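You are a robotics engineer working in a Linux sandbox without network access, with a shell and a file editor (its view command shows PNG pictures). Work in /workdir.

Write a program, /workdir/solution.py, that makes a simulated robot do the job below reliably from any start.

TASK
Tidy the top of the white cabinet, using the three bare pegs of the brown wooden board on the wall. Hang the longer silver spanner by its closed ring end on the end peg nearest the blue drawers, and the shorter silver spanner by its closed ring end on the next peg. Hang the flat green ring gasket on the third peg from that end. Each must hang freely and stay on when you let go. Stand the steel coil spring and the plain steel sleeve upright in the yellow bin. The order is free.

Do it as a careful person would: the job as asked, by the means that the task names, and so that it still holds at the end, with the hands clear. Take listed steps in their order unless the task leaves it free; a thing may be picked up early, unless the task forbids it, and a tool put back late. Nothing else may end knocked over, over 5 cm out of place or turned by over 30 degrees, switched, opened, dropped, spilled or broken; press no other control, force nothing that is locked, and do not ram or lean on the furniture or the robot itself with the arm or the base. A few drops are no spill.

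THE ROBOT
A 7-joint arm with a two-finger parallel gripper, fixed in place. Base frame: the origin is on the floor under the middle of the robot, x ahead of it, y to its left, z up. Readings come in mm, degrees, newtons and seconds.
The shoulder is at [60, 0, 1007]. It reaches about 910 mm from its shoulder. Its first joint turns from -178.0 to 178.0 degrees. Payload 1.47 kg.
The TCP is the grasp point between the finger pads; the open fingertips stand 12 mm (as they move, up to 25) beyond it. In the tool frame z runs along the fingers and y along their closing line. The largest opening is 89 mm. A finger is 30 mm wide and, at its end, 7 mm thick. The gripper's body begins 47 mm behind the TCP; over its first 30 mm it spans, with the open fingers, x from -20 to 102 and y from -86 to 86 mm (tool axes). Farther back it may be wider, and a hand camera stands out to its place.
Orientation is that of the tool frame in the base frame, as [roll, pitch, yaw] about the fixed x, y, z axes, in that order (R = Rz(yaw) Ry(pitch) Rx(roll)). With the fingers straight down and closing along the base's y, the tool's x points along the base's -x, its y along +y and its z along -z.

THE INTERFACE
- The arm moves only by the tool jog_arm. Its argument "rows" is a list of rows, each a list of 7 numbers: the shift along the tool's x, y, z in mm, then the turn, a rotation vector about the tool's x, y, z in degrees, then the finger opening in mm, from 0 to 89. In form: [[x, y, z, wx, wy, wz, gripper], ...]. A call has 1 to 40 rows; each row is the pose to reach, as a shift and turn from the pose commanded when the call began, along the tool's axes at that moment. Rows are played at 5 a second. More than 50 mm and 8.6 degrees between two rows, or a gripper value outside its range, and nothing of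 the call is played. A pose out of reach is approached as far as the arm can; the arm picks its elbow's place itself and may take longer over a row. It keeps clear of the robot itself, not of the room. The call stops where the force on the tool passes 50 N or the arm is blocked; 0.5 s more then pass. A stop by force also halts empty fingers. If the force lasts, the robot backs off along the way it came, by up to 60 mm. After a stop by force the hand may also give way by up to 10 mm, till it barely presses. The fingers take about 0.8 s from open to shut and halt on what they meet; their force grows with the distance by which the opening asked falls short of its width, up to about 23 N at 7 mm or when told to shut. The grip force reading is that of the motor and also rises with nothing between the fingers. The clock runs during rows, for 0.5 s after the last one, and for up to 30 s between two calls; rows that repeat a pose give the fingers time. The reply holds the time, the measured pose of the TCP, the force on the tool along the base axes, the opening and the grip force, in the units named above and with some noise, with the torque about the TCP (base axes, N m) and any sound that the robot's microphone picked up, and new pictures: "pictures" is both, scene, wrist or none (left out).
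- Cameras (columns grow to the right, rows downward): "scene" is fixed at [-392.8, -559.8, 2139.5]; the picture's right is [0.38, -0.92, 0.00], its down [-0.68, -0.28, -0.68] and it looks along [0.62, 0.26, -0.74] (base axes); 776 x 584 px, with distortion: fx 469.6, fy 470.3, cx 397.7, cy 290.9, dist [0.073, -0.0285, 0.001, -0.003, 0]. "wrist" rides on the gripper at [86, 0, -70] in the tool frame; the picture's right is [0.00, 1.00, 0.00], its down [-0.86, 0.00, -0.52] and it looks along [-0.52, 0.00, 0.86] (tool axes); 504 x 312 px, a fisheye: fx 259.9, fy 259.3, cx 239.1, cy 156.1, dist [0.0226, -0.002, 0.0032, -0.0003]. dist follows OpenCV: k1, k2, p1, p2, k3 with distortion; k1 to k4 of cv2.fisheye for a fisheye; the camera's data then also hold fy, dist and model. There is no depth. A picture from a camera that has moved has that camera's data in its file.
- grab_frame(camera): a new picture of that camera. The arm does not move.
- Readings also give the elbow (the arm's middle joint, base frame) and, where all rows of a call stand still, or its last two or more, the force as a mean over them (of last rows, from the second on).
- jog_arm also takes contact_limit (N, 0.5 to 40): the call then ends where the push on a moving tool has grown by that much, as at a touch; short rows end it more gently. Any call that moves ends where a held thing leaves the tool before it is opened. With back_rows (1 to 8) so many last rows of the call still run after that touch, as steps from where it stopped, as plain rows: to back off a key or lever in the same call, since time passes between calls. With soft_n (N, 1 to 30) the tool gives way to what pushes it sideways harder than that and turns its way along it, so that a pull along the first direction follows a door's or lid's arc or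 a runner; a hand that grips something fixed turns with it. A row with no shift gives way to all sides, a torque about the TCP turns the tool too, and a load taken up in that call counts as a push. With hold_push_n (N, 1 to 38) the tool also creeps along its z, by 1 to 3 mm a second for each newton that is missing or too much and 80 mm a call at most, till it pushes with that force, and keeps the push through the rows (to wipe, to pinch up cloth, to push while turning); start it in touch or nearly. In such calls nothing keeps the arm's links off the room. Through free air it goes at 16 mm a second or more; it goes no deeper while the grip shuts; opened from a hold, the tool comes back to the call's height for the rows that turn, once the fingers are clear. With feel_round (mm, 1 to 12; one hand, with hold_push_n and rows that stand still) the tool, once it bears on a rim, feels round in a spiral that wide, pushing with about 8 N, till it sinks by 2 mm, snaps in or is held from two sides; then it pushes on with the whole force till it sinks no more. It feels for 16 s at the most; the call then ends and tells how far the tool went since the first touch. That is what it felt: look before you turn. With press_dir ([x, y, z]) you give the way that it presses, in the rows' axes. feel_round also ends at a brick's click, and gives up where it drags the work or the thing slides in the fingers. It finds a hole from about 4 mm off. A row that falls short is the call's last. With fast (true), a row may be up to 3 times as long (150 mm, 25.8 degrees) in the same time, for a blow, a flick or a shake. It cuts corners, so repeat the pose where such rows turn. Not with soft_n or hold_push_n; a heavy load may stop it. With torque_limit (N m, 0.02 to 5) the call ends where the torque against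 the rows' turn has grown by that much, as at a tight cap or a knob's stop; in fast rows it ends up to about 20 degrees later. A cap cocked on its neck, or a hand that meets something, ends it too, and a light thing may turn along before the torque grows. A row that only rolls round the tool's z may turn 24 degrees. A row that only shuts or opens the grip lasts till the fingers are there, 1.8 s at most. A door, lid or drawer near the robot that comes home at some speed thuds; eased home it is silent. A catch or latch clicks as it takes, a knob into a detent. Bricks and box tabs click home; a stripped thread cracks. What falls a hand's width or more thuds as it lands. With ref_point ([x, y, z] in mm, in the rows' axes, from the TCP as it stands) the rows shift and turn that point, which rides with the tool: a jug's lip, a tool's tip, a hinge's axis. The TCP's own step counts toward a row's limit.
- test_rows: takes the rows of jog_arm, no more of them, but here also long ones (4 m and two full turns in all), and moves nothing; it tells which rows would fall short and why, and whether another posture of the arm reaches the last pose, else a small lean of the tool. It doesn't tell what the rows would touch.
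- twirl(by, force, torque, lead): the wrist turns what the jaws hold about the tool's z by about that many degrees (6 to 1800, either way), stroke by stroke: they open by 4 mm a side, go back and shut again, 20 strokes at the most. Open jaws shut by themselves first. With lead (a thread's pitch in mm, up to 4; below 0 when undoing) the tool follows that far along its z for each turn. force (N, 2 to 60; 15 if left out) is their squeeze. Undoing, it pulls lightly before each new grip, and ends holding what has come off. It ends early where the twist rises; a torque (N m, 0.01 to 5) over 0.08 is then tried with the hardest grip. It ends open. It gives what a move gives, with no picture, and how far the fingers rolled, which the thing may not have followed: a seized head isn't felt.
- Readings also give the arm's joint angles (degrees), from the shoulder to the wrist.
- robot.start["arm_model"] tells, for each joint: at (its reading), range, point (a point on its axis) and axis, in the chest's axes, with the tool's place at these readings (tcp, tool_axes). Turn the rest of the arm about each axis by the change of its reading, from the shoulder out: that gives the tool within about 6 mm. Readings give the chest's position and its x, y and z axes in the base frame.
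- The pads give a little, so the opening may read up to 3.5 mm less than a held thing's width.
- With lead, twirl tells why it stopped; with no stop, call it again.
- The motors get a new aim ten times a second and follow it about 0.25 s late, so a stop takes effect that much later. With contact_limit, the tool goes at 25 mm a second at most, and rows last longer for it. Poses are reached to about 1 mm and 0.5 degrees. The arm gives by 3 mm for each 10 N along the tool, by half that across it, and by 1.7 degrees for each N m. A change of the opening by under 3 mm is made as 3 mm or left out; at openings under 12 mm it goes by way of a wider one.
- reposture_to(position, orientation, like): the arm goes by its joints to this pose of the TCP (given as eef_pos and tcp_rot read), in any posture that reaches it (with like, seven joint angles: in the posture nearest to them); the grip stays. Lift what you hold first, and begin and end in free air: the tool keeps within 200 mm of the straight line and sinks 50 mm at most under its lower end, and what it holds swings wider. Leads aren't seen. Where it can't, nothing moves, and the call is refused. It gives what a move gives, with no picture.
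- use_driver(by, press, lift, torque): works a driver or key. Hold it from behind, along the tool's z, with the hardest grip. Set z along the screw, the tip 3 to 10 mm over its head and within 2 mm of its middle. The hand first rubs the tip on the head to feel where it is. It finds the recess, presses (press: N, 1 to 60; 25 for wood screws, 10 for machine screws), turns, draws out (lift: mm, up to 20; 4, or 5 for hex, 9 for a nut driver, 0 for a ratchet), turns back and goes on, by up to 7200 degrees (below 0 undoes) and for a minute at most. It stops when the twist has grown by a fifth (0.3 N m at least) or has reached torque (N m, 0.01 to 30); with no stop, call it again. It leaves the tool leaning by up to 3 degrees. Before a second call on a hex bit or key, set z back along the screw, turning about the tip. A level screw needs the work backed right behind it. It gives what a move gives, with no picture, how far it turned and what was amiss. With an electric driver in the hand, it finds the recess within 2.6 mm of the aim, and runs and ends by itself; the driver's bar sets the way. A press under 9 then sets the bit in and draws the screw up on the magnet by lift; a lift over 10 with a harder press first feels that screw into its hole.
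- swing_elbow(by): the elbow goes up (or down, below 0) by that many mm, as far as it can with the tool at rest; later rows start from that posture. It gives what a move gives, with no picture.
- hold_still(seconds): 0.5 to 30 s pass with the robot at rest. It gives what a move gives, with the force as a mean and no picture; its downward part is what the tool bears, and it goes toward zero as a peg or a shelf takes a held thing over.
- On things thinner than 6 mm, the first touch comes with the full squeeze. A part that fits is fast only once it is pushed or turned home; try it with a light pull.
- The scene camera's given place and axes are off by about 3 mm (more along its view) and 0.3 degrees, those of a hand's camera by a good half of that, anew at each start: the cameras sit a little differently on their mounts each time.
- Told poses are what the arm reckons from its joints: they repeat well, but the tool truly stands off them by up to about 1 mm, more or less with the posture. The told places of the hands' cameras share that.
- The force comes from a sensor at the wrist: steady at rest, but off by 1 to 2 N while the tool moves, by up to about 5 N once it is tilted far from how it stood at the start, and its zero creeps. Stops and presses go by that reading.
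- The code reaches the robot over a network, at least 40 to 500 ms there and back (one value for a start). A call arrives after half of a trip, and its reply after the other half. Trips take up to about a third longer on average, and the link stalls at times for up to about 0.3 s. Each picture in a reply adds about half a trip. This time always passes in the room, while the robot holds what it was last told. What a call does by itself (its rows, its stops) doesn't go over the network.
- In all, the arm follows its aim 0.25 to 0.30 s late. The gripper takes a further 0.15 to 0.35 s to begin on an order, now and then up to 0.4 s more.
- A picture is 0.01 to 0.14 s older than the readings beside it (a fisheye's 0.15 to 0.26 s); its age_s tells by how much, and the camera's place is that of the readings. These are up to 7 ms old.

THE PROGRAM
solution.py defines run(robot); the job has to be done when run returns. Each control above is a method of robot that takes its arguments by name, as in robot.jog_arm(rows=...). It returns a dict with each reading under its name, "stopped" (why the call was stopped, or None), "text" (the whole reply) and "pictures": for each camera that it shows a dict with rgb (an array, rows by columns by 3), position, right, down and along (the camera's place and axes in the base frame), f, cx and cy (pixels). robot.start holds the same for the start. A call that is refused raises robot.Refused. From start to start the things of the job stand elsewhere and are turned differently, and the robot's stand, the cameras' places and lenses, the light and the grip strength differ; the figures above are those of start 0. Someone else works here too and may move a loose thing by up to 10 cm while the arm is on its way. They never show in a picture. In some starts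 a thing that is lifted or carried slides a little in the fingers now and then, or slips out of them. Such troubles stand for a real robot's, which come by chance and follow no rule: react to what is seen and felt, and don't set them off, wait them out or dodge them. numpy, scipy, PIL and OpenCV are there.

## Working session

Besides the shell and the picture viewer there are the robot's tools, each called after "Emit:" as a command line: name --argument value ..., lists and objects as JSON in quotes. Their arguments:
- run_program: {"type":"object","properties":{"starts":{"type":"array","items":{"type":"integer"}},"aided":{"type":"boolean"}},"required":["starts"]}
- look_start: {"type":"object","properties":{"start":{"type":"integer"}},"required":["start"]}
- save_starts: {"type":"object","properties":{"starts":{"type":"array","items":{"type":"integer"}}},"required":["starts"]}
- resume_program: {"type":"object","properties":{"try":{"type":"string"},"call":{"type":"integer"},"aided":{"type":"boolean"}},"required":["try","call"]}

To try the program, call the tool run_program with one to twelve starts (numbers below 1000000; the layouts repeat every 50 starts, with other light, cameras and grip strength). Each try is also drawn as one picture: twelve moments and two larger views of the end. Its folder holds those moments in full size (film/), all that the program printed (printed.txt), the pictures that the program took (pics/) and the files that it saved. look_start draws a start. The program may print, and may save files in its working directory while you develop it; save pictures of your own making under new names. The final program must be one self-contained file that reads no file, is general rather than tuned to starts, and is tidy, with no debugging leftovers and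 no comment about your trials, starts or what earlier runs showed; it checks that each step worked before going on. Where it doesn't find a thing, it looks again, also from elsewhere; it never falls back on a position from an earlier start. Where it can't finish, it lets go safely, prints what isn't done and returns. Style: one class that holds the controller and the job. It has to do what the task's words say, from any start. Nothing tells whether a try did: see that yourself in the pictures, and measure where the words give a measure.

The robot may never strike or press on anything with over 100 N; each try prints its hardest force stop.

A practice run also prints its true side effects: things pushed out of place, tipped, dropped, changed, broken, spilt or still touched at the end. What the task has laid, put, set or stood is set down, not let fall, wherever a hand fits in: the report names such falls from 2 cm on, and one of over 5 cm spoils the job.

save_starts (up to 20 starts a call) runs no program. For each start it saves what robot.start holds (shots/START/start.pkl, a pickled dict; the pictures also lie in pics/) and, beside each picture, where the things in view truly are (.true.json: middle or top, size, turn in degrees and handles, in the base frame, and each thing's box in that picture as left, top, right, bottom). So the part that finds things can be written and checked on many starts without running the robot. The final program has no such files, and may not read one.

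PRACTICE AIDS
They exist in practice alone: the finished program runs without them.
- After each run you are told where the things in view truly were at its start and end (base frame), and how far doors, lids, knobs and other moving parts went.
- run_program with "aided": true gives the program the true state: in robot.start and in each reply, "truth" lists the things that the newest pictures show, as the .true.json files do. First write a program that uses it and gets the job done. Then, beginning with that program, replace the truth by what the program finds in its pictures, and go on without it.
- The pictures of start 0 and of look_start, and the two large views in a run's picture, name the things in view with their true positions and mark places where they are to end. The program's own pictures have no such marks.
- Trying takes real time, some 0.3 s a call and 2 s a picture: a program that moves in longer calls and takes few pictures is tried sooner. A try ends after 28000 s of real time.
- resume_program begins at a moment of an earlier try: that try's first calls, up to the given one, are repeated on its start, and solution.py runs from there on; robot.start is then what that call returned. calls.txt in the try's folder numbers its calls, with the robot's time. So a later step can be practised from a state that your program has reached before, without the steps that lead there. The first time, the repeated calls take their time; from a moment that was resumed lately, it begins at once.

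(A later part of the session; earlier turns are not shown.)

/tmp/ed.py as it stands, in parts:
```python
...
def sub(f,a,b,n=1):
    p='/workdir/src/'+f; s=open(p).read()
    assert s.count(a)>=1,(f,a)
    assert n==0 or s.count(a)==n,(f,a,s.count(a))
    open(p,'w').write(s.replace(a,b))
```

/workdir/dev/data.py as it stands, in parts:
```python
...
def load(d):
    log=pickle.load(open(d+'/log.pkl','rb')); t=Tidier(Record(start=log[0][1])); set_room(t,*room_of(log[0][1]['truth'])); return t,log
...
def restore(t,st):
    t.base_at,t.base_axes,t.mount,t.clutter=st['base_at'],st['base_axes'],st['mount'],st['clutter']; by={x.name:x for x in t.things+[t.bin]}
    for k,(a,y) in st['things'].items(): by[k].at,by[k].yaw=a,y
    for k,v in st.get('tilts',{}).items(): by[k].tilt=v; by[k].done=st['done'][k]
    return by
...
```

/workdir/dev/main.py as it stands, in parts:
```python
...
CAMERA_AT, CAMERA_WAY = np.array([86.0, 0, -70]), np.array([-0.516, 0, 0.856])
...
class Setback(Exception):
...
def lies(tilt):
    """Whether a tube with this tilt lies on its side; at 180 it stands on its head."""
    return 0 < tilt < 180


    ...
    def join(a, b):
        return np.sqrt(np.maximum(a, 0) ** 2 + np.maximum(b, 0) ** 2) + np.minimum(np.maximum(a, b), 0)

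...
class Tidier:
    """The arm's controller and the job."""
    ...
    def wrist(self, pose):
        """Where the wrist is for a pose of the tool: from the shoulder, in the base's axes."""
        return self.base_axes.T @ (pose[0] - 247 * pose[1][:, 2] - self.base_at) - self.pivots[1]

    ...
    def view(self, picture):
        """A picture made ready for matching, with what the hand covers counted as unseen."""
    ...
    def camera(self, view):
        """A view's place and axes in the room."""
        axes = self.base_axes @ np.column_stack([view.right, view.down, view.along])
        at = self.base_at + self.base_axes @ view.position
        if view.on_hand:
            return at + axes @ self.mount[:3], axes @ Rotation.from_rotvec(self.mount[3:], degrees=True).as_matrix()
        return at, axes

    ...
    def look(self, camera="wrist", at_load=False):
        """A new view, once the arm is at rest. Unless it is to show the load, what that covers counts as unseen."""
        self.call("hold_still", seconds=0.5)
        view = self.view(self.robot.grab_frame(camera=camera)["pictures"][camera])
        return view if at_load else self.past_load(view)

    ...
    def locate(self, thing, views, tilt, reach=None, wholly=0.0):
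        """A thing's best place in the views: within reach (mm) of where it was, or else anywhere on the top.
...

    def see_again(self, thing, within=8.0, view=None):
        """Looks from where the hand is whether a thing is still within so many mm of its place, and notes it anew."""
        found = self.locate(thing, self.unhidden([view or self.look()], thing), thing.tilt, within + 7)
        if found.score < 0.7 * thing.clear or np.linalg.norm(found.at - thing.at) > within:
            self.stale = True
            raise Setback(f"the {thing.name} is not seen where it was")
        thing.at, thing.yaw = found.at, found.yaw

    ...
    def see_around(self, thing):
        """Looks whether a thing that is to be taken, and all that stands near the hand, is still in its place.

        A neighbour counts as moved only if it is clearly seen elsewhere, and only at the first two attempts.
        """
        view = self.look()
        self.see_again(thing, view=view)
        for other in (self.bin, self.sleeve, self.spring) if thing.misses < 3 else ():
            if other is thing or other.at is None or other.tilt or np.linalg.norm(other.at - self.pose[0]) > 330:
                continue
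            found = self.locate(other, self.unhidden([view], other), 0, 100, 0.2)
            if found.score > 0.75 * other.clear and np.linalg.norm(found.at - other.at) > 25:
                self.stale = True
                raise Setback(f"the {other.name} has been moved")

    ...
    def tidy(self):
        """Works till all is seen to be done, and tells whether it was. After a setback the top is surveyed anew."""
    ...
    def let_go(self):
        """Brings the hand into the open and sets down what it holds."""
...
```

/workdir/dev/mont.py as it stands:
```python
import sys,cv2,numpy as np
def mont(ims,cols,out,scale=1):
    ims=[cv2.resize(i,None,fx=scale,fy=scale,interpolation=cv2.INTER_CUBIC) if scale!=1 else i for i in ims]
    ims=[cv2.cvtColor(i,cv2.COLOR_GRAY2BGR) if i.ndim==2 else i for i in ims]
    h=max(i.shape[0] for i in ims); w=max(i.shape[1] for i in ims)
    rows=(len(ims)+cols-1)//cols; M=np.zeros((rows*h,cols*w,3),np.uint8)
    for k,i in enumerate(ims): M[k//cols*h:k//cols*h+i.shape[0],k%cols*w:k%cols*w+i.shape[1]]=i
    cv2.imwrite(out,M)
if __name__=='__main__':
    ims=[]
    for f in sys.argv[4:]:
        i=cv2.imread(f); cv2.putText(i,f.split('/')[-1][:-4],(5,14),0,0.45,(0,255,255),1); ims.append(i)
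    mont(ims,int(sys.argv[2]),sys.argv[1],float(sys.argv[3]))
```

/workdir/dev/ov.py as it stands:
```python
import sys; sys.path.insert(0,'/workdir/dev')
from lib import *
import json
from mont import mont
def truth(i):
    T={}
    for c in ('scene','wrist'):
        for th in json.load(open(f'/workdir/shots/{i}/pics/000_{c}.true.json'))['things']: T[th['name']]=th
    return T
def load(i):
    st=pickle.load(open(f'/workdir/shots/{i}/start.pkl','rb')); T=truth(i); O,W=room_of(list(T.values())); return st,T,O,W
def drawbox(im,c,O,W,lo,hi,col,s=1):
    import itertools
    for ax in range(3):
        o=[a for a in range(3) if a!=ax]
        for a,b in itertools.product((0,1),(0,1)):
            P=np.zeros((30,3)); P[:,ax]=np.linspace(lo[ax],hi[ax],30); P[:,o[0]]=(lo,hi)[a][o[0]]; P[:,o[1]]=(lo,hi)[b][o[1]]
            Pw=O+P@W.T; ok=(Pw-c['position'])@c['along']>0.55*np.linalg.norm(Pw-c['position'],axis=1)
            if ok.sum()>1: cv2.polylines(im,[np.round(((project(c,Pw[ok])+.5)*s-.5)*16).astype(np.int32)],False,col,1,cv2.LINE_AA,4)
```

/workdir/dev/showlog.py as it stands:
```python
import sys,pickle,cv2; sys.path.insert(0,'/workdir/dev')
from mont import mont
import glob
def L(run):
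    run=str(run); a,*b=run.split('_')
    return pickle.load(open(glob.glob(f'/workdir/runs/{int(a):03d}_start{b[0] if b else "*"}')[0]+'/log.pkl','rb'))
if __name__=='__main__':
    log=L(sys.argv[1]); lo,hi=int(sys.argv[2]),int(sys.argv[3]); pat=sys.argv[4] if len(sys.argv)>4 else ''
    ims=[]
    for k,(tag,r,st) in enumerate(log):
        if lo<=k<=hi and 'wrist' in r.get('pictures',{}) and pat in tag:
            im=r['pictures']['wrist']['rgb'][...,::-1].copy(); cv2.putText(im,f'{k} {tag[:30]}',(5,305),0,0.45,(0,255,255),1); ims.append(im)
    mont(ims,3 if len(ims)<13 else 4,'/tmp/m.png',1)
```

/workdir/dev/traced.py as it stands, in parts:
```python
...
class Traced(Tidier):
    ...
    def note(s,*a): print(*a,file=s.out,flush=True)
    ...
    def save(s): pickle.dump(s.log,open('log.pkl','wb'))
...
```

View /tmp/m.png

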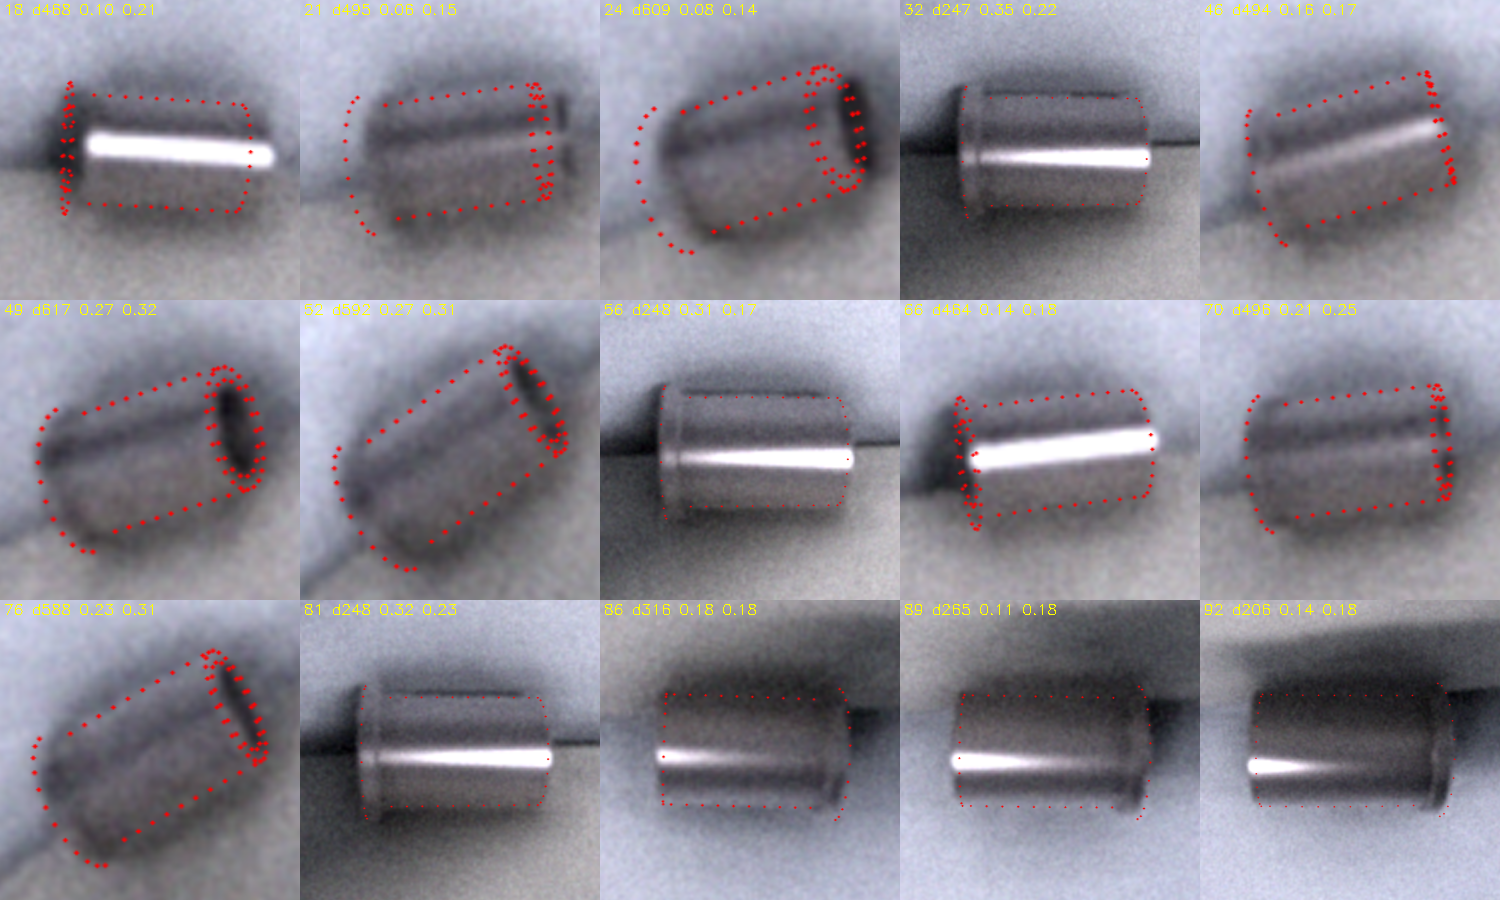

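```bash
cd /workdir; cat > /tmp/o2.py <<'E'
import sys; sys.path.insert(0,'/workdir/dev')
from data import *
from showlog import L
log=L('58_49'); log[0][1]['arm_model']=L('56_130')[0][1]['arm_model']
t=Tidier(Record(start=log[0][1])); restore(t,log[92][2]); th=t.sleeve
def pv(n,w):
    p=f'/workdir/runs/057_start49/pics/{n:03d}_wrist'; d=json.load(open(p+'.json')); d['rgb']=cv2.imread(p+'.png')[...,::-1].copy()
    C=np.column_stack([d['right'],d['down'],d['along']]); T=np.column_stack([Y,(-.856,0,-.516),(-.516,0,.856)]); F=C@T.T
    t.reading={'eef_pos':d['position']-F@CAMERA_AT,'tcp_rot':Rotation.from_matrix(F).as_euler('xyz',degrees=True),'gripper_width':w}
    return t.view(d)
if __name__=='__main__':
  names=sorted(int(f.split('/')[-1][:3]) for f in glob.glob('/workdir/runs/057_start49/pics/*wrist.png'))
  for n in names:
    if n<315: continue
    v=pv(n,86); eye,cam=t.camera(v)
    if cam[1,0]<0: continue
    out=[]
    for at,yaw in (((347.2,-731.3,926),-90),((330.5,-735.5,926),-84)):
        th.at,th.yaw,th.tilt=np.array(at,float),yaw,th.lying
        f=t.locate(th,[v],th.tilt,15); out.append(f'{f.score:.2f} moved {np.linalg.norm(f.at-th.at):4.1f} to {f.at} {f.yaw:.0f}')
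    print(n,'d %.0f'%np.linalg.norm(eye-th.at),*out,sep=' | ')
E
python /tmp/o2.py
```

```text
368 | d 294 | 0.31 moved 17.9 to [ 329. -731.  926.] -84 | 0.34 moved  4.4 to [ 329. -731.  926.] -83
445 | d 299 | 0.27 moved 20.0 to [ 327. -734.  926.] -85 | 0.32 moved  7.0 to [ 324. -733.  926.] -84
503 | d 602 | 0.29 moved  4.3 to [ 346. -735.  926.] -90 | 0.28 moved  6.3 to [ 325. -738.  926.] -77
616 | d 296 | 0.33 moved 21.9 to [ 325. -732.  926.] -81 | 0.36 moved  6.1 to [ 325. -732.  926.] -81
```

```bash
cd /workdir; python - <<'E'
import glob,re,collections,numpy as np
rows=collections.defaultdict(list)
for f in sorted(glob.glob('runs/0[345]*/calls.log')):
    for l in open(f):
        m=re.match(r'\s+locate (\S+) (sleeve|spring) (\d+) (\S+) \[(.*?)\] (\S+) tilt (9\d)/(9\d|8\d) err \[(.*?)\]',l)
        if m:
            e=np.linalg.norm([float(x) for x in m[9].split()][:2]); rows[m[2],'survey' if 'survey' in m[1] else 'again'].append((float(m[4]),e,f.split('/')[1]))
for k,v in rows.items():
    s=np.array([x[0] for x in v]); e=np.array([x[1] for x in v])
    print(k,len(v),'runs',len({x[2] for x in v}),'score pct',np.percentile(s[e<25],[2,10,25,50]).round(2),'err>5',((e>5)&(e<25)).sum(),'err>25',(e>25).sum(),collections.Counter(x[2] for x in v if 5<x[1]<25))
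E
```

```text
('sleeve', 'survey') 37 runs 6 score pct [0.33 0.34 0.35 0.38] err>5 7 err>25 9 Counter({'058_start49': 7})
('sleeve', 'again') 34 runs 5 score pct [0.31 0.35 0.38 0.42] err>5 5 err>25 0 Counter({'058_start49': 4, '050_start115': 1})
('spring', 'survey') 30 runs 4 score pct [0.31 0.33 0.34 0.35] err>5 0 err>25 18 Counter()
('spring', 'again') 28 runs 4 score pct [0.35 0.36 0.38 0.41] err>5 2 err>25 3 Counter({'030_start61': 1, '047_start106': 1})
```

```bash
cd /workdir; python - <<'E'
import glob,re,collections,numpy as np
rows=collections.defaultdict(list)
for f in sorted(glob.glob('runs/0[345]*/calls.log')):
    for l in open(f):
        m=re.match(r'\s+locate (\S+) (sleeve|spring) (\d+) (\S+) \[(.*?)\] (\S+) tilt (9\d)/(\d+) err \[(.*?)\]',l)
        if m and 'survey' in m[1]:
            e=np.linalg.norm([float(x) for x in m[9].split()][:2])
            rows[m[2],'false' if e>25 else 'true' if int(m[8])>60 else 'upright',f.split('/')[1][:3]+'_'+f.split('start')[1].split('/')[0]].append(float(m[4]))
agg=collections.defaultdict(list)
for (a,b,c),v in sorted(rows.items()): agg[a,b].append(f'{c}:{min(v):.2f}-{max(v):.2f}')
for k,v in agg.items(): print(k,' '.join(v))
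E
```

```text
('sleeve', 'false') 048_109:0.29-0.33 049_109:0.29-0.29 050_119:0.27-0.27
('sleeve', 'true') 030_57:0.38-0.41 041_87:0.40-0.42 047_109:0.47-0.51 050_115:0.37-0.43 058_49:0.33-0.41
('spring', 'false') 047_100:0.28-0.28 047_106:0.30-0.31 050_119:0.22-0.31
('spring', 'true') 030_57:0.35-0.35 030_61:0.34-0.36 047_106:0.31-0.38 050_119:0.42-0.42
('spring', 'upright') 041_84:0.27-0.27 056_138:0.28-0.28
```

```bash
cd /workdir; python - <<'E'
exec(open('/tmp/ed.py').read())
sub('src/d_see.py','''only at the first two attempts.
        """
        view = self.look()
        self.see_again(thing, view=view)''','''only at the first two attempts.
        At later ones a lying tube, whose shiny sides blur its place, may be seen farther from where it was.
        """
        view = self.look()
        self.see_again(thing, np.clip(8 * (thing.misses - 1) * lies(thing.tilt), 8, 24), view)''',1)
sub('src/d_see.py','def see_again(self, thing, within=8.0, view=None):','def see_again(self, thing, within, view=None):',1)
E
cat /tmp/ed.py; python dev/off.py; diff dev/main.py /tmp/solution_v11.py
cat > /tmp/freshstub2.py <<'E'
import sys; sys.path.insert(0,'/workdir/dev')
from traced import *
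from data import restore
from showlog import L
def run(robot):
    log=L('58_49'); robot.start['arm_model']=L('56_130')[0][1]['arm_model']; s=Traced(robot)
    restore(s,log[86][2]); s.stale=False; s.surveys=1; s.opening=89.
    for e in log[:30]:
        if e[0].startswith('find_room>look_at_pegs>look') and e[1].get('pictures'): r=s.reading; s.reading=e[1]; s.board_views.append(s.view(e[1]['pictures']['wrist'])); s.reading=r
    del log
    th=s.sleeve; th.at,th.yaw,th.tilt,th.misses,th.takes,th.left_at=np.array([347.2,-731.3,926]),-90.,th.lying,2,2,np.array([150,-800,1000.])
    def say(*a): print(*a,f'[{len(s.log)}]'); s.note('SAY',*a)
    main.print=say; main.MOST_SETBACKS=4
    try: say(s.tidy()); s.let_go()
    finally: s.save()
E
cp /tmp/freshstub2.py solution.py
```

```text
import re
def sub(f,a,b,n=1):
    p='/workdir/src/'+f; s=open(p).read()
    assert s.count(a)>=1,(f,a)
    assert n==0 or s.count(a)==n,(f,a,s.count(a))
    open(p,'w').write(s.replace(a,b))Traceback (most recent call last):
  File "<stdin>", line 2, in <module>
  File "<string>", line 3, in sub
FileNotFoundError: [Errno 2] No such file or directory: '/workdir/src/src/d_see.py'
```

```bash
cd /workdir; python - <<'E'
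exec(open('/tmp/ed.py').read())
sub('d_see.py','''only at the first two attempts.
        """
        view = self.look()
        self.see_again(thing, view=view)''','''only at the first two attempts.
        At later ones a lying tube, whose shiny sides blur its place, may be seen farther from where it was.
        """
        view = self.look()
        self.see_again(thing, np.clip(8 * (thing.misses - 1) * lies(thing.tilt), 8, 24), view)''',1)
sub('d_see.py','def see_again(self, thing, within=8.0, view=None):','def see_again(self, thing, within, view=None):',1)
E
python dev/off.py; diff dev/main.py /tmp/solution_v11.py; head -3 solution.py
```

```text
1101c1101
<     def see_again(self, thing, within, view=None):
---
>     def see_again(self, thing, within=8.0, view=None):
1126d1125
<         At later ones a lying tube, whose shiny sides blur its place, may be seen farther from where it was.
1129c1128
<         self.see_again(thing, np.clip(8 * (thing.misses - 1) * lies(thing.tilt), 8, 24), view)
---
>         self.see_again(thing, view=view)
import sys; sys.path.insert(0,'/workdir/dev')
from traced import *
from data import restore
```

Emit:
resume_program --try "057_start49" --call 272 --aided true

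```text
start 49: the program ran to its end; ended at 908 s after 156 calls; force stops 0; side effects: none; picture: runs/059_start49/film.png
truly, at the start (base frame, mm): twenty-two millimeter ring spanner middle [424.0, -381.0, 903.0], turned -45.0 degrees; seal ring board sixth peg top [827.0, 84.0, 1404.0], turned -135.0 degrees; fourteen millimeter ring spanner middle [287.0, -401.0, 903.0], turned -55.0 degrees; seal ring board fifth peg top [735.0, 176.0, 1404.0], turned -135.0 degrees; ring gasket middle [206.0, -486.0, 901.0], turned 154.0 degrees; seal ring board fourth peg top [643.0, 268.0, 1404.0], turned -135.0 degrees; seal spring middle [328.0, -675.0, 925.0], turned 82.0 degrees; yellow parts bin middle [84.0, -767.0, 935.0], turned -148.0 degrees; sleeve for shrinking middle [436.0, -653.0, 935.0], turned -170.0 degrees
truly, at the end (base frame, mm): twenty-two millimeter ring spanner middle [828.0, 85.0, 1267.0], turned -95.0 degrees; seal ring board sixth peg top [827.0, 84.0, 1404.0], turned -135.0 degrees; fourteen millimeter ring spanner middle [736.0, 177.0, 1311.0], turned 60.0 degrees; seal ring board fifth peg top [735.0, 176.0, 1404.0], turned -135.0 degrees; ring gasket middle [642.0, 266.0, 1370.0], turned 135.0 degrees; seal ring board fourth peg top [643.0, 268.0, 1404.0], turned -135.0 degrees; seal spring middle [100.0, -785.0, 929.0], turned 39.0 degrees; yellow parts bin middle [84.0, -767.0, 935.0], turned -148.0 degrees; sleeve for shrinking middle [53.0, -716.0, 939.0], turned 108.0 degrees; o-ring middle [552.0, 361.0, 1379.0], turned 135.0 degrees; o-ring middle [563.0, 372.0, 1379.0], turned 135.0 degrees; o-ring middle [460.0, 453.0, 1379.0], turned 135.0 degrees; o-ring middle [471.0, 464.0, 1379.0], turned 135.0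 degrees
truly, parts that move: o-ring drawer bank number thirty-two drawer slides from 0 (shut) to 158 (open) mm: 0 at the start, 0 to 0 on the way, 0 at the end; o-ring drawer bank number thirty-one drawer slides from 0 (shut) to 158 (open) mm: 0 at the start, 0 to 0 on the way, 0 at the end; o-ring drawer bank number twenty-six drawer slides from 0 (shut) to 158 (open) mm: 0 at the start, 0 to 0 on the way, 0 at the end; o-ring drawer bank number thirty-three drawer slides from 0 (shut) to 158 (open) mm: 0 at the start, 0 to 0 on the way, 0 at the end; o-ring drawer bank number twenty-five drawer slides from 0 (shut) to 158 (open) mm: 0 at the start, 0 to 0 on the way, 0 at the end; o-ring drawer bank number twenty-seven drawer slides from 0 (shut) to 158 (open) mm: 0 at the start, 0 to 0 on the way, 0 at the end; o-ring drawer bank number twenty drawer slides from 0 (shut) to 158 (open) mm: 0 at the start, 0 to 0 on the way, 0 at the end; seal parts cabinet carbon rings drawer slides from 0 (shut) to 396 (open) mm: 0 at the start, 0 to 0 on the way, 0 at the end
Setback: the sleeve is not seen where it was. [6]
Setback: the sleeve is not found. [31]
True [157]
```

```bash
cd /workdir; python dev/off.py; cp dev/main.py solution.py; cp solution.py /tmp/solution_v12.py; cp -r src /tmp/src_v12; awk 'length>120' solution.py | wc -l; python -c "import ast;ast.parse(open('solution.py').read())"; grep -n "see_again(" solution.py; grep -cE "traced|/workdir|truth" solution.py
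```

```text
0
1101:    def see_again(self, thing, within, view=None):
1129:        self.see_again(thing, np.clip(8 * (thing.misses - 1) * lies(thing.tilt), 8, 24), view)
1673:        self.see_again(thing, 30)
1715:        self.see_again(thing, 25)
0
```

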